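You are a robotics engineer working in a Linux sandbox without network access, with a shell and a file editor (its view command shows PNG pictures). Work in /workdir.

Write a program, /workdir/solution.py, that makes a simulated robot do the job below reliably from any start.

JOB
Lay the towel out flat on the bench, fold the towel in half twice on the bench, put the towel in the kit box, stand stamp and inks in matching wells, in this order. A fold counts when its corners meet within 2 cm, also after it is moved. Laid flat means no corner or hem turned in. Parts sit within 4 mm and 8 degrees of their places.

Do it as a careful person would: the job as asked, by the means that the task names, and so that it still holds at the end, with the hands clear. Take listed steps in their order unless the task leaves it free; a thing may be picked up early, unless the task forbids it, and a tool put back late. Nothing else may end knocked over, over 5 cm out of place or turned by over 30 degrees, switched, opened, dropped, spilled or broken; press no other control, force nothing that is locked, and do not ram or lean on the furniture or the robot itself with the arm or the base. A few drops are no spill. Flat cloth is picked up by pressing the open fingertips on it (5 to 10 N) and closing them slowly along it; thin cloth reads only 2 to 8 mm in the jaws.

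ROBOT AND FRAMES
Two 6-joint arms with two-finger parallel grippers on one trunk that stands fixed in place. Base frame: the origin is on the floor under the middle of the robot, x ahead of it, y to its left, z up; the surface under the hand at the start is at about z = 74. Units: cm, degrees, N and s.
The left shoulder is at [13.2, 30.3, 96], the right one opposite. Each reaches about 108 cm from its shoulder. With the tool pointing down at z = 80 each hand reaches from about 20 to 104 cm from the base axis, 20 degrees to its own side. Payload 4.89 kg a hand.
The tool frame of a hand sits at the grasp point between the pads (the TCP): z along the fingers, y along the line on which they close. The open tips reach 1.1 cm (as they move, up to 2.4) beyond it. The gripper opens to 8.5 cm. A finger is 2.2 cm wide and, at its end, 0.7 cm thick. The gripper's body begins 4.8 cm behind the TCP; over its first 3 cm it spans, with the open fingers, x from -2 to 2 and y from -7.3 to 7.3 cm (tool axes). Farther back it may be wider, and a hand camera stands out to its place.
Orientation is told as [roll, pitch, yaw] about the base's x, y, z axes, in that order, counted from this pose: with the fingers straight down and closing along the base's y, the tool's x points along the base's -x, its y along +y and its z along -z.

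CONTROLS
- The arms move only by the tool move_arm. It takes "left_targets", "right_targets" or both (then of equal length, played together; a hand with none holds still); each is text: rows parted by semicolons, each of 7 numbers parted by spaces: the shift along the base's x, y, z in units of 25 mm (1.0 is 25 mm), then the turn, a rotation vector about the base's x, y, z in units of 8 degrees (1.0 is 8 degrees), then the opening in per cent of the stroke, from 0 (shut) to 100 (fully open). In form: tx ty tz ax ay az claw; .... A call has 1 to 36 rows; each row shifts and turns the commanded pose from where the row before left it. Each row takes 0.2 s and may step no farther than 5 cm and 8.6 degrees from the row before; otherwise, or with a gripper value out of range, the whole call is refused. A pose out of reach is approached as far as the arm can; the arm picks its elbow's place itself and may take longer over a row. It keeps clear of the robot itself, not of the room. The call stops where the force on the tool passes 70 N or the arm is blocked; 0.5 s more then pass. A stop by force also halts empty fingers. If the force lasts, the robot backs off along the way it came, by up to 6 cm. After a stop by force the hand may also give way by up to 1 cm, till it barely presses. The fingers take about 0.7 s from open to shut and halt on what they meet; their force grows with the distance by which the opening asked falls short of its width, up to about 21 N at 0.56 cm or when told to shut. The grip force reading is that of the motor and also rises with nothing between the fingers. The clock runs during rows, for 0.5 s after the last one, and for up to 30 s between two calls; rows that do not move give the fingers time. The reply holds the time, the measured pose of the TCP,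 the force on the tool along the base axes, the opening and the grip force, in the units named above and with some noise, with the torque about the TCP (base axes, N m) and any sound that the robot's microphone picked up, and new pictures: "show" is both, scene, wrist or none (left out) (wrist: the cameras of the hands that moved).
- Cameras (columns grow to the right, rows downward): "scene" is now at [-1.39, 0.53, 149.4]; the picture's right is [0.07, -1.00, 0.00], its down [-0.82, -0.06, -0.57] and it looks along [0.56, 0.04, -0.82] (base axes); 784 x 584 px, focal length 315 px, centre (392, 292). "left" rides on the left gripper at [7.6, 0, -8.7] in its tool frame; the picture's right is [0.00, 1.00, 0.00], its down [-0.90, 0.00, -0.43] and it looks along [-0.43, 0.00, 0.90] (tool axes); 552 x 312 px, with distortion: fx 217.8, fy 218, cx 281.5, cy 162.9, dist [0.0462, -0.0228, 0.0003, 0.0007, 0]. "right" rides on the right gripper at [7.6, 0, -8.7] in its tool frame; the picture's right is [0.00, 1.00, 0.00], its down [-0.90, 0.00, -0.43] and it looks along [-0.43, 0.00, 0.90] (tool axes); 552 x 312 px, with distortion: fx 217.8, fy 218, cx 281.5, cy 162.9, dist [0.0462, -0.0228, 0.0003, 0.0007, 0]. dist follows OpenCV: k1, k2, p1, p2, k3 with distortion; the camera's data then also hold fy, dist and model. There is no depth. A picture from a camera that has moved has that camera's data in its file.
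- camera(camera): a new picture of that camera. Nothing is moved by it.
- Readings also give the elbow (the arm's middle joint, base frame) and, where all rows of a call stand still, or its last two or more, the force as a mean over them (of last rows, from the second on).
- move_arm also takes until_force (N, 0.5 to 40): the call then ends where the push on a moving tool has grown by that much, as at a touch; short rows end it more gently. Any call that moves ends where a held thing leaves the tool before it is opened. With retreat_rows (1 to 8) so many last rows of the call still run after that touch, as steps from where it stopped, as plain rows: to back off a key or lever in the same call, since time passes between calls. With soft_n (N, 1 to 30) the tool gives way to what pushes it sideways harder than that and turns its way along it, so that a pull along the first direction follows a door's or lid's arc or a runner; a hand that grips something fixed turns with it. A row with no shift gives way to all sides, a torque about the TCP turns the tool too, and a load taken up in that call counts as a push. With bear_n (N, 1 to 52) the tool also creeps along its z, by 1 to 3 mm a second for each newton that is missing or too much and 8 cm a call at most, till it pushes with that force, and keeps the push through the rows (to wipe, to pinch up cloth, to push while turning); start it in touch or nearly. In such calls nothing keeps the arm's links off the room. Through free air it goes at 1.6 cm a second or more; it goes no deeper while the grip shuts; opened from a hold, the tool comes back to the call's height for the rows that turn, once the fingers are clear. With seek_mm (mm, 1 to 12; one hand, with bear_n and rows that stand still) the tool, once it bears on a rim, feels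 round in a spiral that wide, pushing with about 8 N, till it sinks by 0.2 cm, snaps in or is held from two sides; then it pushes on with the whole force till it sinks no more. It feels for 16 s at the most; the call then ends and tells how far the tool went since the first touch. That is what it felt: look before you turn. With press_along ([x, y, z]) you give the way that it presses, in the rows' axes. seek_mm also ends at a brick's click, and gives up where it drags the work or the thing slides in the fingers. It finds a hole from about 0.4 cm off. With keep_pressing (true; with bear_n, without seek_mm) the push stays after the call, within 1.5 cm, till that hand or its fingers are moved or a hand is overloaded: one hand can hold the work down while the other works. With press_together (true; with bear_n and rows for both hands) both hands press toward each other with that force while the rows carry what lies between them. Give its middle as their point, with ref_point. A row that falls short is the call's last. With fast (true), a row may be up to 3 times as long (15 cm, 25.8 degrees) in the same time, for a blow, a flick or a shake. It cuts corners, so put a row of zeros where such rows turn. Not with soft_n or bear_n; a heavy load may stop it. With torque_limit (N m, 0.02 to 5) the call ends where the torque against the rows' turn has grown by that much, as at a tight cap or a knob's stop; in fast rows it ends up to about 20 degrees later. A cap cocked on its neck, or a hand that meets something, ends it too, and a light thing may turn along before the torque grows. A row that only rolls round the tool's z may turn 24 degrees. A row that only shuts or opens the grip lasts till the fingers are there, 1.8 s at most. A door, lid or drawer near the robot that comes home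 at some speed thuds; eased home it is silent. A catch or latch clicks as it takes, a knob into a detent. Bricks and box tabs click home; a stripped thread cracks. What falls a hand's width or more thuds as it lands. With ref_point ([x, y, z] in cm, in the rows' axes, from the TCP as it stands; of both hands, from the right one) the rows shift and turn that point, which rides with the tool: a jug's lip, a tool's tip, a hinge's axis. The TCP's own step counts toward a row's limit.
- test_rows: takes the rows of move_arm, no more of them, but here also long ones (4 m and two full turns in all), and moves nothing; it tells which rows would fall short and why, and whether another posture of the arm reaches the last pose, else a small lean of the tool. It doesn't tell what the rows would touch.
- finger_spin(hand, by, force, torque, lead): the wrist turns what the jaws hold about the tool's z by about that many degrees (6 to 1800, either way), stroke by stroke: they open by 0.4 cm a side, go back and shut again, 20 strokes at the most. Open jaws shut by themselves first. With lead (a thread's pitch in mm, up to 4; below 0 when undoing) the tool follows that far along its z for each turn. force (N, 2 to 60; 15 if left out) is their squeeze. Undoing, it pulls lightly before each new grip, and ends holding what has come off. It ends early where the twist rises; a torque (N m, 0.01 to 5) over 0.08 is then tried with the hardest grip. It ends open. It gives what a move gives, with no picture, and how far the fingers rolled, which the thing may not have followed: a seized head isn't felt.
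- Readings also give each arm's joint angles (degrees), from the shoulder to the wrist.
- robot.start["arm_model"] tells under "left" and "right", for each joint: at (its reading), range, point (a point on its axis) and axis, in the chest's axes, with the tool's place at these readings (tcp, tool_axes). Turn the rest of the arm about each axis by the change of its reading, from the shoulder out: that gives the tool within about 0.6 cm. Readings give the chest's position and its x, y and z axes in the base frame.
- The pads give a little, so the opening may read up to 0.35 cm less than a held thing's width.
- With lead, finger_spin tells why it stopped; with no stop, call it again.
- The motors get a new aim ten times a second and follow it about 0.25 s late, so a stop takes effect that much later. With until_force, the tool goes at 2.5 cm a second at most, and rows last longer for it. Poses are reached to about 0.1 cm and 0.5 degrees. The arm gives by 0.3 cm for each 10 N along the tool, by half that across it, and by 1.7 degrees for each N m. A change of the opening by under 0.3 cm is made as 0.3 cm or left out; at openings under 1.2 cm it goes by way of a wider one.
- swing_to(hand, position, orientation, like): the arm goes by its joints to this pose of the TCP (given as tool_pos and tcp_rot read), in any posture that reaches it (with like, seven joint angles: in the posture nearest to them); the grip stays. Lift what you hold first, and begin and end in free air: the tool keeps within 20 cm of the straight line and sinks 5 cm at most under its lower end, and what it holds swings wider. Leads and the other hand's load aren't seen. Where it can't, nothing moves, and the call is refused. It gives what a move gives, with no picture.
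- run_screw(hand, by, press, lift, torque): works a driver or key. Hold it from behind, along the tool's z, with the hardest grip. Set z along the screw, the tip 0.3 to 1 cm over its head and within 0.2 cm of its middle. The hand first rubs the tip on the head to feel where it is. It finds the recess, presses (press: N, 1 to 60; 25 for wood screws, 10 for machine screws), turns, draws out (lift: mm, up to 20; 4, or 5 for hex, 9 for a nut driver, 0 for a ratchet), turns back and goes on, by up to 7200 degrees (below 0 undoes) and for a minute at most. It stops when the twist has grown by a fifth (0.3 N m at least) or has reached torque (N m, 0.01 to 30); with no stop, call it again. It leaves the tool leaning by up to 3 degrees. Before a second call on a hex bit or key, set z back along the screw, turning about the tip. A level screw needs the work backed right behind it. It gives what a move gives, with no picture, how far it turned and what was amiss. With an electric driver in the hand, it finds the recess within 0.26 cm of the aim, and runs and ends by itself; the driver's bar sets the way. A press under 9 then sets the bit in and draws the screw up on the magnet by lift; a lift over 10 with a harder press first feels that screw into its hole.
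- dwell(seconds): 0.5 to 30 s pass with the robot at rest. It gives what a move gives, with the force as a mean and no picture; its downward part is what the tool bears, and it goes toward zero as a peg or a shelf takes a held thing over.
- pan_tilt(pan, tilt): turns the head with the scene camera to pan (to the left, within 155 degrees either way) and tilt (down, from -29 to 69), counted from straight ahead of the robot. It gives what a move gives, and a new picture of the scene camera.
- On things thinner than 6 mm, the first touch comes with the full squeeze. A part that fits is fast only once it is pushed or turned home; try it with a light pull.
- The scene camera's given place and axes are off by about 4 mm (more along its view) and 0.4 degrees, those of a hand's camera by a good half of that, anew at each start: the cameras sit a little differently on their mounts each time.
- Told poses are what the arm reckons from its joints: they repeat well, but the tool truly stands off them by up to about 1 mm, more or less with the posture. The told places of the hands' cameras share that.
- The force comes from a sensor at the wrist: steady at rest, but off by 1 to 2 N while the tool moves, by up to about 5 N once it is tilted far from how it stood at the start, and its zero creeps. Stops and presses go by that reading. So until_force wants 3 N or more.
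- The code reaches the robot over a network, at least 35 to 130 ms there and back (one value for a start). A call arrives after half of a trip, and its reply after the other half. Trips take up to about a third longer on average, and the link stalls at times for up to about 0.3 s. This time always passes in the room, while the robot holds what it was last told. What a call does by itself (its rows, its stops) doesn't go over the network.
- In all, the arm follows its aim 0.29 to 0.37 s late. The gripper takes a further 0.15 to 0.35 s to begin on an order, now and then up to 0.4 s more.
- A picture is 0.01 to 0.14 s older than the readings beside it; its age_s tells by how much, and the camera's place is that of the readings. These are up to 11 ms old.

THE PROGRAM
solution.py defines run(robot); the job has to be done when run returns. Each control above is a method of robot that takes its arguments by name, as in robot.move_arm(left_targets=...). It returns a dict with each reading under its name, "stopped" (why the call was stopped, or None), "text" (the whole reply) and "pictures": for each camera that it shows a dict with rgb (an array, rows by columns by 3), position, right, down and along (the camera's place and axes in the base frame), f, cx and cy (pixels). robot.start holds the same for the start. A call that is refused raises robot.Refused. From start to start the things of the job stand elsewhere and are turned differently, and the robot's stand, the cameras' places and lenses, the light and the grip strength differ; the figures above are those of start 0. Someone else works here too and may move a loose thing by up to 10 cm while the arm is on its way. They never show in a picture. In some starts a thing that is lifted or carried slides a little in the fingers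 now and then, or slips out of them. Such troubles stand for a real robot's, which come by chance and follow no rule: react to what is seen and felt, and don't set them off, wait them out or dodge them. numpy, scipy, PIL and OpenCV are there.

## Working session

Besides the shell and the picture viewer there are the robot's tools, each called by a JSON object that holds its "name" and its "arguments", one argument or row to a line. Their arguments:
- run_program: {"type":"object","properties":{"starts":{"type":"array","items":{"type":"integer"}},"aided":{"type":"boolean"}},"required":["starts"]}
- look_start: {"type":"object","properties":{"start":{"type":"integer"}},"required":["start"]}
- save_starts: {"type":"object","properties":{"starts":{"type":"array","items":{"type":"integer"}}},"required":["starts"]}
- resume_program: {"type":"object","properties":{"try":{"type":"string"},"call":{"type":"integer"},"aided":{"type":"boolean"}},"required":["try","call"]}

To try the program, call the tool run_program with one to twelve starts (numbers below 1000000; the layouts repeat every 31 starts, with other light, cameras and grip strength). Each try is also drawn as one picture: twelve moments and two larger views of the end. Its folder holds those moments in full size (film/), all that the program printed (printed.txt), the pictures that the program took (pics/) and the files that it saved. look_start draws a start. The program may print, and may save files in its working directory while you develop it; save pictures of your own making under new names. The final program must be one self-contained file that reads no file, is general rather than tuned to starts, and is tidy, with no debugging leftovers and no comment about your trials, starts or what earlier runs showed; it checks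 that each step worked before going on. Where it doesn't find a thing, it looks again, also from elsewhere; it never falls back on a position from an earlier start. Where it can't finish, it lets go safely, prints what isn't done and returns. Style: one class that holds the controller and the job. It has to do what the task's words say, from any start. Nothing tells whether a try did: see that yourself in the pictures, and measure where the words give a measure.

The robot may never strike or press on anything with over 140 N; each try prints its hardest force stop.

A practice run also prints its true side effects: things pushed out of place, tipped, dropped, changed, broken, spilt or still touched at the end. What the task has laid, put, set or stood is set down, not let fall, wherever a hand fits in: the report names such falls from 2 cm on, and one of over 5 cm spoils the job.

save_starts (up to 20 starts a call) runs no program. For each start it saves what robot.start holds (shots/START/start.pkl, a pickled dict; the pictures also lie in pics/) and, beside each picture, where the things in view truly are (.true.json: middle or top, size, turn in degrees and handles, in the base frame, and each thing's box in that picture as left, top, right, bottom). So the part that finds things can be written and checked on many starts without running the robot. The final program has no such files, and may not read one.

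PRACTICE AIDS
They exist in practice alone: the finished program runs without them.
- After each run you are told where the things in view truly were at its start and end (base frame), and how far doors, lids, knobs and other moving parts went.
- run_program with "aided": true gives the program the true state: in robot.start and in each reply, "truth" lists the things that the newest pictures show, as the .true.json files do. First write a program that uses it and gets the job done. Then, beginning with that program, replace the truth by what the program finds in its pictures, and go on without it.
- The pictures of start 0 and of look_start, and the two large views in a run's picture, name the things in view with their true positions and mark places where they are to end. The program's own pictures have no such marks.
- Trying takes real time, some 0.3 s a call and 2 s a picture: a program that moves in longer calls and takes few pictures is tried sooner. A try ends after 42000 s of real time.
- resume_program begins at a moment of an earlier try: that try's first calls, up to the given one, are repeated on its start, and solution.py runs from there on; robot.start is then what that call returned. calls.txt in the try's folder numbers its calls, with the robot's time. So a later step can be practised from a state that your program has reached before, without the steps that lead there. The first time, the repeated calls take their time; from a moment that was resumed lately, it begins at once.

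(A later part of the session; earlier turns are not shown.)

```bash
cd /workdir && wc -l src/*.py && cat src/00_head.py src/10_arm.py
```

```text
  103 src/00_head.py
  226 src/10_arm.py
  162 src/20_see.py
  191 src/30_survey.py
  165 src/40_towel_see.py
  322 src/50_towel_hold.py
   16 src/60_fold.py
  190 src/70_parts.py
 1375 total
"""Lay a towel flat, fold it twice, put it in the kit box, then seat the stamp and the inks.

Units are cm, degrees and N, in the base frame.  A hand's pose is six numbers: the point where
its shut fingertips meet, its yaw, and its lean (a level vector toward which the fingers point,
as long as the angle by which they leave the vertical).
"""
from itertools import combinations, permutations
from types import SimpleNamespace

import cv2
import numpy as np
from scipy import ndimage
from scipy.optimize import least_squares
from scipy.spatial.transform import Rotation

HANDS = ("left", "right")
SIDE = {"left": 1.0, "right": -1.0}
OTHER = {"left": "right", "right": "left"}

BENCH_Z = 74.0
STROKE = 8.5                    # widest opening of the jaws
TIP = 2.4                       # from the TCP to the shut fingertips
WRIST_RANGE = 168.0
MAX_LEAN = 42.0                 # at the bench; with more, the forearm comes down on things
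ROOM = (15.0, 135.0, -105.0, 115.0)     # x and y bounds of the bench map
WOOD = np.array([1.17, 1.0, 0.815])     # the bench's colour in a balanced picture
WOOD_WARMTH = 0.35

TOWEL_LONG, TOWEL_SHORT = 47.3, 34.4
TOWEL_DIAGONAL = float(np.hypot(TOWEL_LONG, TOWEL_SHORT))
OUTLINE_STEP = 0.2
BITES = (2.3, 4.6, 1.8, 5.6)     # how much of a corner a pinch takes in, try after try

WELL_PITCH, STAMP_PITCH = 5.4, 5.8
WELL_Z = BENCH_Z + 2.3          # top of the insert that holds the wells
RING_RADIUS = 2.47
CAP_RADIUS = 1.8
POT_HEIGHT = 4.9
STAMP_SIDE, BLOCK_HEIGHT, STAMP_HEIGHT = 3.8, 2.7, 6.3
KNOB_RADIUS = 1.28
TRAY_Z = BENCH_Z + 0.5          # floor of the tray, and of the box
BOX_HALF, BOX_DEPTH = 14.5, 3.1
INKS = ("red", "yellow", "green", "blue")
PART_HEIGHT = {"stamp": STAMP_HEIGHT, **dict.fromkeys(INKS, POT_HEIGHT)}
GRIP_HEIGHT = {"stamp": BLOCK_HEIGHT, **dict.fromkeys(INKS, 2.4)}    # fingertips above a part's foot


class KitJob:
    """Controls the two arms and carries out the job."""

    def __init__(self, robot):
        self.robot = robot
        self.state = dict(robot.start)
        self.opening = {hand: self.state[hand + "_grip_width"] for hand in HANDS}
        self.arms = {hand: self.measure_arm(robot.start["arm_model"][hand]) for hand in HANDS}
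        self.mount_error = {"left": np.zeros(3), "right": np.zeros(3), "scene": np.zeros(3)}
        self.bench = None
        self.box = None
        self.parts = {}
        self.done = []
        self.site = None
        self.towel_near = None
        self.misses = []

    # ------------------------------------------------------------------ small geometry

    @staticmethod
    def unit(vector):
        vector = np.asarray(vector, float)
        return vector / np.maximum(np.linalg.norm(vector, axis=-1, keepdims=True), 1e-9)

    @staticmethod
    def heading(vector):
        return float(np.degrees(np.arctan2(vector[1], vector[0])))

    @staticmethod
    def toward(degrees):
        return np.array([np.cos(np.radians(degrees)), np.sin(np.radians(degrees))])

    @staticmethod
    def leftward(vector):
        return np.array([-vector[1], vector[0]])

    @staticmethod
    def wrap(degrees, period=360.0):
        return (degrees + period / 2) % period - period / 2

    @staticmethod
    def gap(a, b):
        return float(np.linalg.norm(np.asarray(a)[:2] - np.asarray(b)[:2]))

    @staticmethod
    def at(point, z, yaw, lean=(0.0, 0.0)):
        return np.array([point[0], point[1], z, yaw, lean[0], lean[1]], float)

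    @staticmethod
    def shifted(pose, by=(0.0, 0.0), z=None):
        pose = np.array(pose, float)
        pose[:2] += by
        if z is not None:
            pose[2] = z
        return pose

    # ------------------------------------------------------------------ arm model

    def measure_arm(self, model):
        """Link lengths and offsets of one arm, from the robot's own description."""
        points = np.array(model["point"]) + self.state["chest position"]
        normal = np.array(model["axis"][1])
        base, shoulder, _, elbow, wrist, _, flange = points

        def in_plane(vector):
            return np.linalg.norm(vector - normal * (vector @ normal))

        tcp = np.array(model["tcp"]) + self.state["chest position"]
        knuckle = (flange - wrist) @ model["axis"][5]
        return SimpleNamespace(
            base=base, upper=in_plane(elbow - shoulder), fore=in_plane(wrist - elbow),
            offset=(points[5] - base) @ normal, knuckle=abs(knuckle),
            hand=abs((tcp - wrist) @ model["axis"][6]) + TIP)

    @staticmethod
    def turn_of(pose):
        lean = Rotation.from_rotvec([pose[5], -pose[4], 0.0], degrees=True)
        return lean * Rotation.from_euler("z", pose[3], degrees=True)

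    def fingers_of(self, pose):
        angle = np.radians(np.hypot(pose[4], pose[5]))
        return np.append(np.sin(angle) * self.unit(pose[4:6]), -np.cos(angle))

    def pose(self, hand):
        """The hand's present pose, with its yaw counted the way that the wrist can turn."""
        turn = Rotation.from_euler("xyz", self.state[hand + "_tcp_rot"], degrees=True)
        fingers = turn.apply([0.0, 0.0, -1.0])
        lean = np.degrees(np.arccos(np.clip(-fingers[2], -1, 1))) * self.unit(fingers[:2])
        tip = np.array(self.state[hand + "_tool_pos"]) + TIP * fingers
        pose = self.at(tip, tip[2], 0.0, lean)
        pose[3] = (self.turn_of(pose).inv() * turn).as_rotvec(degrees=True)[2]
        return self.unwound(hand, pose)

    def unwound(self, hand, pose):
        joints = self.posture(hand, pose)
        about = joints.bearing + joints.twist
        return self.at(pose, pose[2], about + self.wrap(pose[3] - about), pose[4:6])

    def posture(self, hand, pose):
        """Where the arm's joints are for a pose, and how much reach it has to spare."""
        arm = self.arms[hand]
        fingers = self.fingers_of(pose)
        knuckle = pose[:3] - arm.hand * fingers
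        out = (knuckle - arm.base)[:2]
        skew = np.arcsin(np.clip(arm.offset / np.linalg.norm(out), -1, 1))
        bearing = self.heading(out) - np.degrees(skew)
        ahead = np.append(self.toward(bearing), 0.0)
        normal = np.append(self.toward(bearing + 90), 0.0)
        forward = self.unit(np.cross(fingers, normal))
        corner = knuckle - arm.knuckle * forward
        wrist = corner - arm.offset * normal
        span = np.linalg.norm(wrist - arm.base)
        cosine = (arm.upper ** 2 + span ** 2 - arm.fore ** 2) / (2 * arm.upper * span)
        rise = np.arctan2(wrist[2] - arm.base[2], (wrist - arm.base) @ ahead)
        rise += np.arccos(np.clip(cosine, -1, 1))
        elbow = arm.base + arm.upper * (np.cos(rise) * ahead + [0.0, 0.0, np.sin(rise)])
        return SimpleNamespace(bearing=bearing, spare=arm.upper + arm.fore - span, elbow=elbow,
                               wrist=wrist, corner=corner, knuckle=knuckle,
                               inboard=arm.offset * normal,
                               twist=-self.heading(self.turn_of(pose).inv().apply(forward)))

    def reachable(self, hand, pose):
        return self.posture(hand, pose).spare >= 0.7

    def leaned(self, hand, pose, way=None):
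        """The pose, leaning just as far as the arm needs (outward unless told), else drawn in."""
        if self.reachable(hand, pose):
            return pose
        outward = self.unit(pose[:2] - self.arms[hand].base[:2])
        way = outward if way is None else way
        along, most = pose[4:6] @ way, np.clip(MAX_LEAN + pose[2] - BENCH_Z - 2, MAX_LEAN, 76)
        room = max(np.sqrt(max(along ** 2 + most ** 2 - pose[4:6] @ pose[4:6], 0)) - along, 0)

        def eased(amount):
            inward, lean = -max(amount - room, 0) * outward, min(amount, room) * way
            return pose + [*inward, 0, 0, *lean]

        low, high = 0.0, room + 30
        for _ in range(9):
            middle = (low + high) / 2
            low, high = (low, middle) if self.reachable(hand, eased(middle)) else (middle, high)
        return eased(high)

    def body(self, hand, pose, opening):
        """Spheres (x, y, z, radius) that cover the arm and its hand."""
        joints, base = self.posture(hand, pose), self.arms[hand].base
        turn = self.turn_of(pose)
        camera_side, closing, back = turn.apply([[-1, 0, 0], [0, 1, 0], [0, 0, 1]])
        tip, inboard = pose[:3], joints.inboard
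        limbs = [(base + inboard, joints.elbow + inboard, 7.5),
                 (joints.elbow + inboard, joints.elbow, 7.5),
                 (joints.elbow, joints.wrist, 5.0),
                 (joints.wrist - 0.1 * inboard, joints.corner, 5.0),
                 (1.2 * joints.corner - 0.2 * joints.knuckle, joints.knuckle, 4.7),
                 (joints.knuckle + 2 * back, tip + 11 * back, 4.7),
                 (tip + 11.5 * back - 2.5 * camera_side, tip + 12 * back + 8 * camera_side, 3.0)]
        for sign in (-1, 1):
            root = tip + 8 * back + sign * (2.5 + 0.3 * opening) * closing
            limbs.append((tip + back + sign * opening / 2 * closing, root, 2.2))
        spheres = []
        for start, end, radius in limbs:
            count = int(np.linalg.norm(end - start) / (0.6 * radius)) + 2
            spheres += [[*centre, radius] for centre in np.linspace(start, end, count)]
        return np.array(spheres)

    def headroom(self, pose, opening):
        """How far a hand, apart from its fingertips, stays above the bench and what is on it."""
        half = opening / 2
        outline = [(1.1, half + 1.3, 3.0), (2.0, half + 3.0, 5.0), (2.0, 6.4 + 0.22 * half, 8.5),
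                   (4.3, 2.5, 11.0)]
        points = [(a * x, b * y, z) for x, y, z in outline for a in (-1, 1) for b in (-1, 1)]
        points += [(x, y, z) for x, z in ((-5.5, 10.0), (-9.8, 11.0)) for y in (-2.4, 2.4)]
        points = pose[:3] + self.turn_of(pose).apply(points)
        floor = np.where(self.depth_in_box(points) > -1, TRAY_Z + BOX_DEPTH,
                         np.where(self.clearance(points) < 1, TRAY_Z + STAMP_HEIGHT, BENCH_Z))
        return float((points[:, 2] - floor).min())

    def room_between(self, poses, opening=4.0):
        """The clear distance between the two arms at these poses."""
        left, right = (self.body(hand, poses[hand], opening) for hand in HANDS)
        distance = np.linalg.norm(left[:, None, :3] - right[None, :, :3], axis=2)
        return float((distance - left[:, None, 3] - right[None, :, 3]).min())

    # ------------------------------------------------------------------ motion

    def call(self, control, **arguments):
        reply = getattr(self.robot, control)(**arguments)
        self.state.update(reply)
        return reply

    def send(self, rows, **options):
        targets = {hand + "_targets": "; ".join(" ".join(f"{value:.4f}" for value in row)
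                                                for row in own) for hand, own in rows.items()}
        return self.call("move_arm", **targets, **options)

    def rows_along(self, hand, poses):
        turns = Rotation.concatenate([self.turn_of(pose) for pose in poses])
        tcp = poses[:, :3] - TIP * turns.apply([0.0, 0.0, -1.0])
        steps = (turns[1:] * turns[:-1].inv()).as_rotvec(degrees=True)
        claw = np.full(len(steps), np.clip(100 * self.opening[hand] / STROKE, 0, 100))
        return np.column_stack([np.diff(tcp, axis=0) / 2.5, steps / 8, claw])

    def timed(self, paths, step, ease):
        """Turn waypoints into one pose a row, in step for both hands and smoothed over `ease`."""
        routes = {}
        for hand, waypoints in paths.items():
            stops = [self.pose(hand)]
            stops += [self.unwound(hand, self.leaned(hand, pose)) for pose in waypoints]
            legs = [np.linspace(a, b, 13)[1:] for a, b in zip(stops, stops[1:])]
            routes[hand] = np.array(stops[:1] + [self.leaned(hand, p) for p in np.vstack(legs)])
        effort = 1e-6
        for hand, route in routes.items():
            rows = self.rows_along(hand, route)
            effort = np.maximum(effort, np.linalg.norm(rows[:, :3], axis=1) * 2.5 / step)
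            effort = np.maximum(effort, np.linalg.norm(rows[:, 3:6], axis=1))
        clock = np.concatenate([[0.0], np.cumsum(effort)])
        ticks = np.linspace(0.0, clock[-1], int(np.ceil(clock[-1])) + 1)
        ticks = np.pad(ticks, ease - 1, mode="edge")
        window = np.ones(ease) / ease
        return {hand: np.column_stack([np.convolve(np.interp(ticks, clock, column), window, "valid")
                                       for column in route.T]) for hand, route in routes.items()}

    def move(self, paths, step=4.5, ease=2, opening=None, **options):
        """Lead each hand through its waypoints.  True if nothing stopped it and it got there."""
        if opening is not None:
            self.opening.update({hand: opening for hand in paths})
        routes = self.timed(paths, step, ease)
        for first in range(0, len(next(iter(routes.values()))) - 1, 35):
            rows = {}
            for hand, route in routes.items():
                part = route[first + 1:first + 36]
                part = part + np.outer(np.linspace(1, 0, len(part) + 1)[1:],
                                       self.pose(hand) - route[first])
                rows[hand] = self.rows_along(hand, np.vstack([self.pose(hand), part, part[-1]]))
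            try:
                if self.send(rows, **options)["stopped"]:
                    return False
            except self.robot.Refused:
                return False
        return all(np.linalg.norm(self.pose(hand)[:3] - route[-1, :3]) < 1.5
                   for hand, route in routes.items())

    def go(self, paths, **options):
        """A move that has to arrive."""
        if not self.move(paths, **options):
            raise RuntimeError(self.state["stopped"] or "a hand did not get to its place")

    def set_jaws(self, hands, opening):
        self.opening.update({hand: opening for hand in hands})
        self.send({hand: [[0, 0, 0, 0, 0, 0, 100 * opening / STROKE]] for hand in hands})

    def width(self, hand):
        return self.state[hand + "_grip_width"]

    def travel(self, goals, over=BENCH_Z + 12, **options):
        """Take empty hands to their goals, high enough to pass over all that is on the bench."""
        paths = {}
        for hand, goal in goals.items():
            start = self.pose(hand)
            paths[hand] = [self.shifted(start, z=max(start[2], over)),
                           self.shifted(goal, z=max(goal[2], over)), goal]
        if len(goals) == 1:
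            (hand, goal), = goals.items()
            self.make_way(hand, [self.pose(hand)] + paths[hand])
        self.go(paths, **options)

    def make_way(self, hand, waypoints):
        """Park the idle arm if it stands in the way of the working one."""
        idle = OTHER[hand]
        poses = np.vstack([np.linspace(a, b, 5) for a, b in zip(waypoints, waypoints[1:])])
        room = min(self.room_between({hand: self.leaned(hand, pose), idle: self.pose(idle)}, STROKE)
                   for pose in poses)
        if room < 6 and idle not in self.holding():
            self.park(idle)

    def park(self, hand):
        start = self.pose(hand)
        home = self.at(self.arms[hand].base[:2] + [42.0, -4.0 * SIDE[hand]], BENCH_Z + 26, 0.0)
        if hand == "left":
            home[1] += 18.0
        self.go({hand: [self.shifted(start, z=max(start[2], BENCH_Z + 14)), home]})
```

```bash
cd /workdir && cat src/20_see.py src/30_survey.py
```

```text
    # ------------------------------------------------------------------ cameras

    def picture(self, camera):
        return self.prepared(camera, self.call("camera", camera=camera)["pictures"][camera])

    def prepared(self, camera, raw):
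        """A picture with its corrected camera, and a mask of the pixels that aren't robot."""
        axes = np.array([raw["right"], raw["down"], raw["along"]], float)
        picture = SimpleNamespace(
            rgb=self.balanced(raw["rgb"]), axes=axes,
            position=np.asarray(raw["position"]) + self.mount_error[camera] @ axes,
            focal=np.array([raw["f"], raw.get("fy", raw["f"])]),
            centre=np.array([raw["cx"], raw["cy"]]) - 0.5, dist=raw.get("dist", np.zeros(5)))
        picture.clear = np.ones(picture.rgb.shape[:2], np.uint8)
        ball = self.unit([point for point in np.ndindex(3, 3, 3) if point != (1, 1, 1)]
                         - np.ones(3))
        for hand in HANDS:
            if hand == camera:
                solids = self.own_fingers(hand)
            else:
                solids = [sphere[:3] + 1.25 * sphere[3] * ball
                          for sphere in self.body(hand, self.pose(hand), self.width(hand))]
            for solid in solids:
                pixels = self.project(picture, solid)
                pixels = pixels[np.isfinite(pixels).all(axis=1)].astype(np.int32)
                if len(pixels) > 2:
                    cv2.fillConvexPoly(picture.clear, cv2.convexHull(pixels), 0)
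        return picture

    def balanced(self, rgb):
        """The picture with its colour cast taken out, so that wood always looks alike."""
        rgb = np.array(rgb, np.float32)
        red, green, blue = np.moveaxis(rgb, -1, 0)
        unclipped = green * np.minimum((green + 4) / (blue + 4), 1.2)
        red += np.clip((red - 240) / 12, 0, 1) * np.maximum(unclipped - red, 0)
        some = rgb[::3, ::3].reshape(-1, 3)
        warmth = self.warmth(some)
        wood = some[(warmth > 0.16) & (warmth < 0.62) & (some[:, 1] > 70)]
        if len(wood) < 600:
            return rgb
        return rgb * np.float32(WOOD / np.median(wood / wood[:, 1:2], axis=0))

    def own_fingers(self, hand):
        """Corner points of convex solids that cover a hand's fingers, for its own camera."""
        pose, half = self.pose(hand), self.width(hand) / 2
        short = 1.3 * (2 * half / STROKE) ** 2.5
        pad = [(half - 0.25, short - 0.25), (half + 1.2, short - 0.25),
               (half - 0.25, short + 4), (half + 2.0, short + 4)]
        link = [(half - 0.8, short + 3.5), (half + 4.2, short + 3.2), (half + 4.2, 9), (-0.1, 9)]
        return [pose[:3] + self.turn_of(pose).apply([(x, sign * y, z) for y, z in outline
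                                                     for x in (-depth, depth)])
                for sign in (-1, 1) for outline, depth in ((pad, 1.3), (link, 2.1))]

    @staticmethod
    def project(picture, points):
        """Pixels of base-frame points; NaN for those far outside the view."""
        local = (np.asarray(points, float) - picture.position) @ picture.axes.T
        depth = np.where(local[..., 2] > 0.5, local[..., 2], np.nan)
        x, y = local[..., 0] / depth, local[..., 1] / depth
        k1, k2, p1, p2, k3 = picture.dist
        r = np.minimum(x * x + y * y, 2.6)
        gain = 1 + r * (k1 + r * (k2 + r * k3))
        bent = np.stack([x * gain + 2 * p1 * x * y + p2 * (r + 2 * x * x),
                         y * gain + 2 * p2 * x * y + p1 * (r + 2 * y * y)], axis=-1)
        return picture.centre + picture.focal * np.clip(bent, -30, 30)

    def sample(self, picture, points):
        """The colours that a picture shows at a 2-D array of points, and which it really sees."""
        pixels = np.nan_to_num(self.project(picture, points), nan=-9.0).astype(np.float32)
        rgb = cv2.remap(picture.rgb, pixels, None, cv2.INTER_LINEAR, borderMode=cv2.BORDER_REPLICATE)
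        return rgb, cv2.remap(picture.clear, pixels, None, cv2.INTER_NEAREST) > 0

    @staticmethod
    def grid(bounds, cell, z):
        """A level raster of points: rows run along x and columns along y."""
        x, y = np.mgrid[bounds[0]:bounds[1]:cell, bounds[2]:bounds[3]:cell]
        return SimpleNamespace(origin=np.array([bounds[0], bounds[2]]), cell=cell,
                               points=np.dstack([x, y, np.full_like(x, z)]))

    def grid_around(self, point, half, cell, z):
        return self.grid((point[0] - half, point[0] + half, point[1] - half, point[1] + half),
                         cell, z)

    @staticmethod
    def read(grid, layer, points):
        """Values of a raster at base-frame points."""
        index = (np.asarray(points)[..., :2] - grid.origin) / grid.cell
        values = ndimage.map_coordinates(layer, index.reshape(-1, 2).T, order=1, mode="nearest")
        return values.reshape(index.shape[:-1])

    @staticmethod
    def warmth(rgb):
        """Red over blue, in logs: high on wood, near zero on the towel, below it on stripes."""
        return np.log((rgb[..., 0] + 4.0) / (rgb[..., 2] + 4.0))

    @staticmethod
    def ink_strength(rgb, ink):
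        """How strongly each pixel shows an ink's colour; above zero counts as that colour."""
        red, green, blue = np.moveaxis(np.log(rgb + 12.0), -1, 0)
        return {"red": np.minimum(red - green - 0.36, 1.5 * (red - green) - (red - blue) - 0.05),
                "yellow": np.minimum(2 * green - blue - red - 0.18, red - green + 0.12),
                "green": np.minimum(green - red - 0.09, 3 * (green - blue) - 0.15),
                "blue": np.minimum(blue - red - 0.25, 3 * (blue - green) - 0.3)}[ink]

    @staticmethod
    def disc(radius):
        return cv2.getStructuringElement(cv2.MORPH_ELLIPSE, (2 * radius + 1, 2 * radius + 1))

    def tidied(self, mask, opened, closed=0):
        mask = cv2.morphologyEx(mask.astype(np.uint8), cv2.MORPH_CLOSE, self.disc(closed))
        return cv2.morphologyEx(mask, cv2.MORPH_OPEN, self.disc(opened)) > 0

    @staticmethod
    def largest(mask, weight=None):
        labels, count = ndimage.label(mask)
        if not count:
            return np.zeros(mask.shape, bool)
        sizes = ndimage.sum(mask if weight is None else weight, labels, range(1, count + 1))
        return labels == 1 + np.argmax(sizes)

    def fingertip_pixels(self, picture):
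        """Middle column, spacing and top row of the wide-open fingertips; None if unclear."""
        found = []
        for sign in (-1, 1):
            column, row = (picture.centre + [76 * sign, 38]).astype(int)
            patch = picture.rgb[row - 25:row + 40, column - 30:column + 30]
            shade = cv2.GaussianBlur(1.6 * patch[..., 0] - patch[..., 2], (0, 0), 0.7)
            shade = cv2.resize(shade, None, fx=4, fy=4, interpolation=cv2.INTER_CUBIC)
            dark = self.largest(self.tidied(shade < np.percentile(shade, [10, 70]).mean(), 4))
            x, y, wide, _ = cv2.boundingRect(dark.astype(np.uint8))
            found.append((column - 30.5 + (x + wide * (sign < 0)) / 4, row - 25.5 + y / 4, y))
        (u0, v0, top0), (u1, v1, top1) = found
        if abs(v0 - v1) > 1.6 or abs(u1 - u0 - 151) > 12 or min(top0, top1) < 8:
            return None
        return (u0 + u1) / 2, u1 - u0, (v0 + v1) / 2

    def calibrate(self, hand, pictures):
        """Find how a hand's camera sits on its mount from where it sees its own fingertips."""
        seen = [tips for tips in map(self.fingertip_pixels, pictures) if tips]
        if not seen:
            return
        column, spacing, row = np.median(seen, axis=0)
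        focal, centre = pictures[0].focal, pictures[0].centre
        depth = STROKE * focal[0] / spacing
        self.mount_error[hand] = np.array([(centre[0] - column) / focal[0] * depth,
                                           1.76 - (row - centre[1]) / focal[1] * (depth - 0.6),
                                           12.25 - depth])

    def viewpoint(self, hand, target, distance, yaws):
        """The most upright pose whose camera has the target in view, clear of the fingers."""
        outward = self.unit(target[:2] - self.arms[hand].base[:2])
        for lean in range(0, 75, 3):
            for yaw in yaws:
                pose = self.at(target, 0.0, yaw, lean * outward)
                sight, mount = self.turn_of(pose).apply([[0.15, 0, -0.99], [-7.6, 0, 8.7 + TIP]])
                pose[:3] = np.append(target[:2], BENCH_Z) - distance * sight - mount
                pose[2] = max(pose[2], BENCH_Z + 9)
                joints = self.posture(hand, pose)
                if joints.spare > 1.5 and abs(joints.twist) < WRIST_RANGE:
                    return pose
        return pose

    # ------------------------------------------------------------------ the bench

    def survey(self):
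        self.bench = self.map_room()
        self.towel_near = self.bench.towel
        self.find_kit(self.bench.kit)
        self.mark_obstacles()
        self.site = self.choose_site()

    def map_room(self):
        """Map the bench with all cameras, from more places until it shows the towel and the kit."""
        pictures = {camera: [self.picture(camera)] for camera in (*HANDS, "scene")}
        for ahead, spread, pan in ((60.0, 0.0, 25.0), (66.0, 12.0, -25.0), (52.0, -8.0, 50.0)):
            places = {hand: (ahead, self.robot.start[hand + "_tool_pos"][1] + 6) for hand in HANDS}
            places["left"] += np.array([0, spread])
            self.travel({hand: self.at(places[hand], BENCH_Z + 42, -70 * SIDE[hand])
                         for hand in HANDS}, opening=STROKE)
            reply = self.call("pan_tilt", pan=pan, tilt=48.0)
            pictures["scene"].append(self.prepared("scene", reply["pictures"]["scene"]))
            for hand in HANDS:
                pictures[hand].append(self.picture(hand))
                self.calibrate(hand, pictures[hand])
            bench = self.map_bench(sum(pictures.values(), []))
            if bench.towel is not None and bench.kit is not None:
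                return bench
        raise RuntimeError("the towel or the kit is nowhere to be seen")

    def map_bench(self, pictures):
        """Join pictures into a top view: the bench top, the towel, the kit and other things."""
        grid = self.grid(ROOM, 0.5, BENCH_Z)
        seen, cold, vivid, inked = (np.zeros(grid.points.shape[:2]) for _ in range(4))
        for picture in pictures:
            rgb, valid = self.sample(picture, grid.points)
            rgb = cv2.GaussianBlur(rgb, (0, 0), 0.7)
            warmth = self.warmth(rgb)
            seen += valid
            cold += valid & (warmth < WOOD_WARMTH - 0.18)
            vivid += valid & (warmth > WOOD_WARMTH + 0.35)
            inked += valid & (np.maximum(self.ink_strength(rgb, "red"),
                                         self.ink_strength(rgb, "green")) > 0)
        wooden = self.largest(self.tidied((seen > 0) & (cold <= 0.25 * seen), 7))
        inside = self.inside_edges(grid, wooden)
        heap = self.largest(self.tidied((inside > 1.5) & (cold > 0.6 * seen), 2))
        kit = (inked > 0) & (inside > 1.5)
        return SimpleNamespace(
            grid=grid, inside=inside,
            clutter=self.tidied((vivid > 0.5 * seen) & (inside > 1.5), 2),
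            towel=grid.points[heap][:, :2].mean(axis=0) if heap.sum() > 250 else None,
            kit=np.median(grid.points[kit][:, :2], axis=0) if kit.sum() > 40 else None)

    def inside_edges(self, grid, wooden):
        """For each cell, how far it lies inside the rectangle that fits the wooden top."""
        if not wooden.any():
            return np.zeros(wooden.shape)
        points = grid.points[..., :2]
        rim = points[wooden & ~ndimage.binary_erosion(wooden)]
        rim = rim[(rim[:, 0] < ROOM[1] - 2) & (rim[:, 1] > ROOM[2] + 2)]

        def crowding(angle):
            counts = [np.bincount((rim @ self.toward(angle + turn) + 300).astype(int))
                      for turn in (0, 90)]
            return sum((count ** 2).sum() for count in counts)

        angle = max(np.arange(-45, 45, 0.5), key=crowding)
        inside = np.full(wooden.shape, np.inf)
        for turn in (0, 90, 180, 270):
            way = self.toward(angle + turn)
            counts, edges = np.histogram(points[wooden] @ way, np.arange(-200.25, 200, 0.5))
            counts = ndimage.uniform_filter1d(counts.astype(float), 3)
            edge = edges[1:][counts > 0.3 * np.percentile(counts[counts > 1], 75)].max()
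            inside = np.minimum(inside, edge - points @ way)
        return inside

    def round_things(self, picture, grid, ink, radius, hollow):
        """Middles of an ink's rings (hollow) or caps that a picture shows on a level plane."""
        rgb, valid = self.sample(picture, grid.points)
        strength = cv2.GaussianBlur(self.ink_strength(rgb, ink), (0, 0), 0.08 / grid.cell)
        mask = ((strength > 0) & valid).astype(np.float32)
        reach = int((radius + 0.7) / grid.cell)
        distance = grid.cell * np.hypot(*np.mgrid[-reach:reach + 1, -reach:reach + 1])
        filled = (distance < radius - 0.1) & (distance > (radius - 0.55) * hollow - 0.01)
        around = (distance > radius + 0.25) & (distance < radius + 0.7)
        core = distance < 1.3
        kernel = filled / filled.sum() - 0.6 * around / around.sum() - hollow * core / core.sum()
        match = cv2.filter2D(mask, -1, kernel.astype(np.float32), borderType=cv2.BORDER_CONSTANT)
        match = cv2.GaussianBlur(match, (0, 0), 0.1 / grid.cell)
        best = np.unravel_index(match.argmax(), match.shape)
        return grid.points[best][:2] if match[best] > (0.45 if hollow else 0.62) else None

    def box_in(self, picture, near):
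        """The kit box, placed by its rings or the pots in them; None unless three show."""
        low, high = (self.grid_around(near, 28, 0.1, z) for z in (WELL_Z, TRAY_Z + POT_HEIGHT - 0.4))
        rings = {rank: self.round_things(picture, high, ink, CAP_RADIUS, False) if ink in self.done
                 else self.round_things(picture, low, ink, RING_RADIUS, True)
                 for rank, ink in enumerate(INKS)}
        rings = {rank: ring for rank, ring in rings.items() if ring is not None}
        if len(rings) < 3:
            return None
        slope, first = np.polyfit(list(rings), list(rings.values()), 1)
        if (abs(np.linalg.norm(slope) - WELL_PITCH) > 0.3
                or any(self.gap(first + rank * slope, ring) > 0.4 for rank, ring in rings.items())):
            return None
        along = -self.unit(slope)
        across = self.leftward(along)
        middle = first + 1.5 * slope
        wells = {ink: middle + (1.5 - rank) * WELL_PITCH * along for rank, ink in enumerate(INKS)}
        wells["stamp"] = wells["red"] + STAMP_PITCH * along
        centre = wells["yellow"] + 0.2 * along + 10.9 * across
        return SimpleNamespace(along=along, across=across, wells=wells, centre=centre,
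                               bay=centre + 3.3 * across)

    def views_over(self, near):
        """Pictures of the bench round a point, by the right hand from one place after another."""
        for aside, distance, yaw in (((0, 0), 40, 90), ((0, -10), 50, 90), ((-6, 4), 46, 45),
                                     ((6, 10), 54, 90)):
            self.travel({"right": self.viewpoint("right", near + aside, distance, [yaw])})
            yield self.picture("right")

    def find_kit(self, near):
        """Place the box and the pots; the stamp is first looked for amid the pots."""
        for picture in self.views_over(near):
            self.box = self.box or self.box_in(picture, near)
            grid = self.grid_around(near, 32, 0.1, TRAY_Z + POT_HEIGHT)
            for ink in INKS:
                cap = self.round_things(picture, grid, ink, CAP_RADIUS, False)
                if cap is not None:
                    self.parts.setdefault(ink, cap)
            if self.box and len(self.parts) == len(INKS):
                self.parts["stamp"] = np.median(list(self.parts.values()), axis=0)
                return
        raise RuntimeError("the kit box or a pot was not found")

    def find_box(self):
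        near = self.box.wells["yellow"]
        for picture in self.views_over(near):
            box = self.box_in(picture, near)
            if box:
                self.box = box
                return
        raise RuntimeError("the kit box was not found")

    def depth_in_box(self, points):
        axes = np.column_stack([self.box.along, self.box.across])
        return BOX_HALF - np.abs((points[..., :2] - self.box.centre) @ axes).max(axis=-1)

    def mark_obstacles(self):
        """Add to the map how far each cell is from the box, the tray and other things."""
        points = self.bench.grid.points[..., :2]
        taken = self.bench.clutter | (self.depth_in_box(points) > 0)
        pots = np.array(list(self.parts.values()))
        axes = np.linalg.svd(pots - pots.mean(axis=0))[2].T
        taken |= ((points @ axes > (pots @ axes).min(axis=0) - [2.8, 3.5])
                  & (points @ axes < (pots @ axes).max(axis=0) + [2.8, 3.5])).all(axis=2)
        self.bench.clear = self.bench.grid.cell * (ndimage.distance_transform_edt(~taken)
                                                   - ndimage.distance_transform_edt(taken))

    def clearance(self, points):
        return self.read(self.bench.grid, self.bench.clear, points)

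    def on_bench(self, points):
        return self.read(self.bench.grid, self.bench.inside, points)

    def choose_site(self):
        """The free part of the bench where both hands get at the spread towel best."""
        centres = self.bench.grid.points[::2, ::2, :2].reshape(-1, 2)
        centres = centres[np.minimum(self.clearance(centres), self.on_bench(centres)) > 16]
        if not len(centres):
            raise RuntimeError("there is no room to spread the towel")
        rim = np.array([(a, b) for a in np.linspace(-1, 1, 11) for b in np.linspace(-1, 1, 9)
                        if 1 in (abs(a), abs(b))]) * [TOWEL_LONG / 2, TOWEL_SHORT / 2]
        best = None
        for angle in range(-45, 46, 5):
            ahead, left = self.toward(angle), self.toward(angle + 90)
            outline = centres[:, None] + rim @ [left, ahead]
            margins = [self.clearance(outline).min(axis=1) - 1.5,
                       self.on_bench(outline).min(axis=1) - 3.5]
            for hand in HANDS:
                side = centres + SIDE[hand] * (TOWEL_LONG / 2 - 1) * left
                near, far = (side + way * (TOWEL_SHORT / 2 - 1) * ahead for way in (-1, 1))
                margins.append(self.clearance(near) - 4.0)
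                margins += [0.6 * (103.0 - np.linalg.norm(corner - self.arms[hand].base[:2], axis=1))
                            for corner in (near, far)]
            score = -np.exp(-0.6 * np.array(margins)).sum(axis=0) - 1e-4 * abs(angle)
            if best is None or score.max() > best.score:
                best = SimpleNamespace(score=score.max(), centre=centres[score.argmax()],
                                       ahead=ahead, left=left, angle=float(angle))
        return best

    def on_site(self, ahead, left):
        return self.site.centre + ahead * self.site.ahead + left * self.site.left
```

```bash
cd /workdir && cat src/40_towel_see.py src/60_fold.py
```

```text
    # ------------------------------------------------------------------ seeing the towel

    def cloth_layers(self, picture):
        """The picture repainted in three layers: what is not wood, what surely is, and the stripes."""
        rgb = cv2.GaussianBlur(picture.rgb, (0, 0), 0.9)
        warmth = self.warmth(rgb)
        calm = cv2.GaussianBlur(warmth, (0, 0), 1.0)
        wood = ndimage.binary_erosion(calm > WOOD_WARMTH - 0.11)
        seeds = np.int32(wood + 2 * ndimage.binary_erosion(calm < WOOD_WARMTH - 0.28))
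        relief = np.dstack([100 + 350 * warmth, 120 * np.log(rgb[..., 2] + 30) - 430, 0 * warmth])
        labels = cv2.watershed(np.uint8(np.clip(relief, 0, 255)), seeds)[1:-1, 1:-1]
        cloth = np.pad((labels == 2) + 0.5 * (labels < 0), 1, mode="edge")
        layers = np.float32(np.dstack([cloth, wood, np.log(picture.rgb[..., 0] + 10)]))
        return SimpleNamespace(**{**vars(picture), "rgb": layers})

    def silhouette(self, pictures, near, half, cell):
        """The towel's outline from above, and where it runs out of sight; None if it isn't seen."""
        grid = self.grid_around(near, half, cell, BENCH_Z + 0.25)
        inside = self.on_bench(grid.points)
        cloth, weights, weave = 0.0, 0.0, 0.0
        for picture in pictures:
            layers, valid = self.sample(self.cloth_layers(picture), grid.points)
            top = np.uint8(inside > 3.5)
            wood = cv2.findNonZero(np.uint8(valid & (layers[..., 1] > 0.5) & (inside > -4)))
            if wood is not None:
                cv2.fillConvexPoly(top, cv2.convexHull(wood), 1)
            ray = grid.points - picture.position
            weight = valid * ray[..., 2] ** 4 / (ray ** 2).sum(axis=2) ** 4
            cloth += weight * layers[..., 0] * top
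            weights += weight
            weave += weight * self.weave_of(layers, cell)
        mask = ndimage.binary_fill_holes(self.largest(self.tidied(cloth > 0.5 * weights, 1, 1)))
        area = mask.sum() * cell ** 2
        if area < 0.7 * half:
            return None
        contour = max(cv2.findContours(np.uint8(mask), cv2.RETR_EXTERNAL, cv2.CHAIN_APPROX_NONE)[0],
                      key=len)[:, 0, ::-1]
        outline = self.evened(grid.origin + cell * contour)
        unseen = np.pad(weights[1:-1, 1:-1] == 0, 1, constant_values=True)
        unseen = np.float32(ndimage.binary_dilation(unseen, iterations=4))
        return SimpleNamespace(outline=outline, cut=self.read(grid, unseen, outline) > 0, area=area,
                               centre=grid.points[mask][:, :2].mean(axis=0), grid=grid,
                               weave=ndimage.gaussian_filter(weave, 1.5 / cell))

    def weave_of(self, layers, cell):
        """Which way the stripes run, as complex numbers whose phase is four times their angle."""
        slope = np.dstack(np.gradient(cv2.GaussianBlur(layers[..., 2], (0, 0), 0.2 / cell))) @ [1, 1j]
        within = cv2.erode(np.uint8(layers[..., 0] > 0.5), self.disc(round(0.9 / cell)))
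        return within * abs(slope) * np.exp(4j * np.angle(slope))

    def runs_with_weave(self, shape, start, end):
        """Near 1 if the stripes beside a line follow it all the way, as by an uncovered hem."""
        line, aside = np.linspace(start, end, 24)[3:-3], self.leftward(self.unit(end - start))
        weave = self.read(shape.grid, shape.weave, [line + 2.5 * aside, line - 2.5 * aside])
        agreement = weave * np.exp(-4j * np.radians(self.heading(end - start)))
        return float((agreement.real / (abs(weave) + 0.03 * abs(weave).max() + 1e-30)).mean(axis=1).max())

    @staticmethod
    def evened(contour):
        """A closed contour, smoothed, running anticlockwise in even steps."""
        if cv2.contourArea(np.float32(contour), oriented=True) < 0:
            contour = contour[::-1]
        contour = ndimage.gaussian_filter1d(contour, 1.0, axis=0, mode="wrap")
        contour = np.vstack([contour, contour[0]])
        way = np.concatenate([[0], np.cumsum(np.linalg.norm(np.diff(contour, axis=0), axis=1))])
        steps = np.arange(0, way[-1], OUTLINE_STEP)
        return np.column_stack([np.interp(steps, way, column) for column in contour.T])

    def tips_of(self, shape):
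        """The points of an outline, each with its outward way and how like a corner it is."""
        def arms(length):
            count = round(length / OUTLINE_STEP)
            return (self.unit(np.roll(shape.outline, sign * count, axis=0) - shape.outline)
                    for sign in (1, -1))

        def angles(length):
            back, on = arms(length)
            return np.degrees(np.arctan2(*back.T[::-1]) - np.arctan2(*on.T[::-1])) % 360

        angle = (angles(1.4) + angles(3.0)) / 2
        out = self.unit(np.subtract(*arms(3.0)) @ [[0, 1], [-1, 0]])
        span = round(5 / OUTLINE_STEP)
        peaks = ((angle == ndimage.minimum_filter1d(angle, span, mode="wrap")) & (angle < 160)
                 & ~ndimage.maximum_filter1d(shape.cut, span, mode="wrap"))
        return [SimpleNamespace(point=shape.outline[i], out=out[i], angle=angle[i],
                                blunt=np.clip((0.6 * angle[i] + 0.4 * wide - 100) / 25, 0, 3))
                for i, wide in zip(np.flatnonzero(peaks), angles(8.0)[peaks])]

    def look_at(self, target, distance, yaws=(-90, 0, 90)):
        """A picture of a place on the bench, by the left hand unless that is far from it."""
        spans = {hand: self.gap(target, self.arms[hand].base) for hand in HANDS}
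        hand = "left" if spans["left"] < max(85, spans["right"] + 8) else "right"
        self.travel({hand: self.viewpoint(hand, target, distance, yaws)}, opening=STROKE)
        return self.picture(hand)

    def find_towel(self):
        """The whole outline of the towel, from as many pictures as that takes."""
        near = self.towel_near
        for attempt in range(2):
            pictures, target = [], near + [0.0, 8.0]
            for _ in range(4):
                pictures.append(self.look_at(target, 52))
                shape = self.silhouette(pictures, near, 55, 0.15)
                if shape is None or shape.cut.sum() < 4:
                    break
                hidden = shape.outline[shape.cut]
                worst = max(hidden, key=lambda p: min(self.gap(p, one.position) for one in pictures))
                target = 0.7 * worst + 0.3 * shape.centre
            if shape is not None:
                self.towel_near = shape.centre
                return shape
            near = self.map_room().towel
        raise RuntimeError("the towel was not found")

    def box_round(self, shape):
        """The rectangle along an outline's sides, anticlockwise from far left, and its flaws."""
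        outline = shape.outline
        rough = self.evened_corners(cv2.boxPoints(cv2.minAreaRect(np.float32(outline))))
        sides = []
        for start, end in zip(rough, np.roll(rough, -1, axis=0)):
            along = self.unit(end - start)
            way, depth = ((outline - start) @ np.column_stack([along, self.leftward(along)])).T
            own = outline[(way > 3) & (way < self.gap(start, end) - 3) & (depth < depth.max() / 2)]
            if len(own) < 10:
                return None
            sides.append(cv2.fitLine(np.float32(own), cv2.DIST_HUBER, 0.2, 0.01, 0.01).reshape(2, 2))
        corners = np.array([self.crossing(sides[i - 1], sides[i]) for i in range(4)])
        far_left = (corners - shape.centre) @ (self.site.ahead + 0.6 * self.site.left)
        corners = np.roll(corners, -far_left.argmax(), axis=0)
        strays = [cv2.pointPolygonTest(np.float32(corners), tuple(point), True) for point in outline]
        return SimpleNamespace(
            corners=corners, sides=np.linalg.norm(np.roll(corners, -1, axis=0) - corners, axis=1),
            missing=np.array([np.linalg.norm(outline - corner, axis=1).min() for corner in corners]),
            stray=np.abs(strays).max())

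    @staticmethod
    def evened_corners(corners):
        return corners if cv2.contourArea(corners, oriented=True) > 0 else corners[::-1]

    @staticmethod
    def crossing(first, second):
        """Where two lines, each a direction and a point, meet."""
        way = np.linalg.lstsq(np.column_stack([first[0], -second[0]]), second[1] - first[1],
                              rcond=None)[0]
        return np.array(first[1] + way[0] * first[0], float)

    def corners_of(self, shape):
        """The corners of the rectangle round an outline, as tips by side and by hand."""
        box, corners = self.box_round(shape), {"near": {}, "far": {}}
        if box is None:
            raise RuntimeError("the towel has lost its shape")
        for rank, (side, hand) in enumerate((("far", "left"), ("near", "left"),
                                             ("near", "right"), ("far", "right"))):
            before, point, after = box.corners[(rank + np.arange(-1, 2)) % 4]
            out = self.unit(self.unit(point - before) + self.unit(point - after))
            corners[side][hand] = SimpleNamespace(point=point, out=out, missing=box.missing[rank])
        return corners

    def misfit(self, shape, deep, wide):
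        """How far an outline is from a rectangle of this size on the site: in sides, in corners."""
        box = self.box_round(shape)
        if box is None:
            return np.inf, np.inf
        return abs(box.sides - [deep, wide, deep, wide]).max(), max(box.stray, box.missing.max())

    # ------------------------------------------------------------------ folding

    def fold_lengthwise(self, shape):
        """Bring the far corners over onto the near ones."""
        corners = self.corners_of(shape)
        grips = self.take(self.plan_pair(shape, corners["far"]))
        paths, outs = {}, {hand: corners["near"][hand].out for hand in HANDS}
        for hand, grip in grips.items():
            start = self.shifted(self.pose(hand), z=BENCH_Z + 1.0)
            last = self.laying_pose(hand, corners["near"][hand].point - 2.5 * outs[hand], BENCH_Z + 1.2,
                                    grip.pose[3] + grip.turn, outs[hand])
            paths[hand] = [(1 - part) * start + part * last + [0, 0, rise, 0, 0, 0]
                           for part, rise in ((0.12, 4.5), (0.42, 11), (0.58, 11), (0.88, 4.5), (1, 0))]
        self.carry(paths, step=2.0, ease=3)
        self.release(outs)
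```

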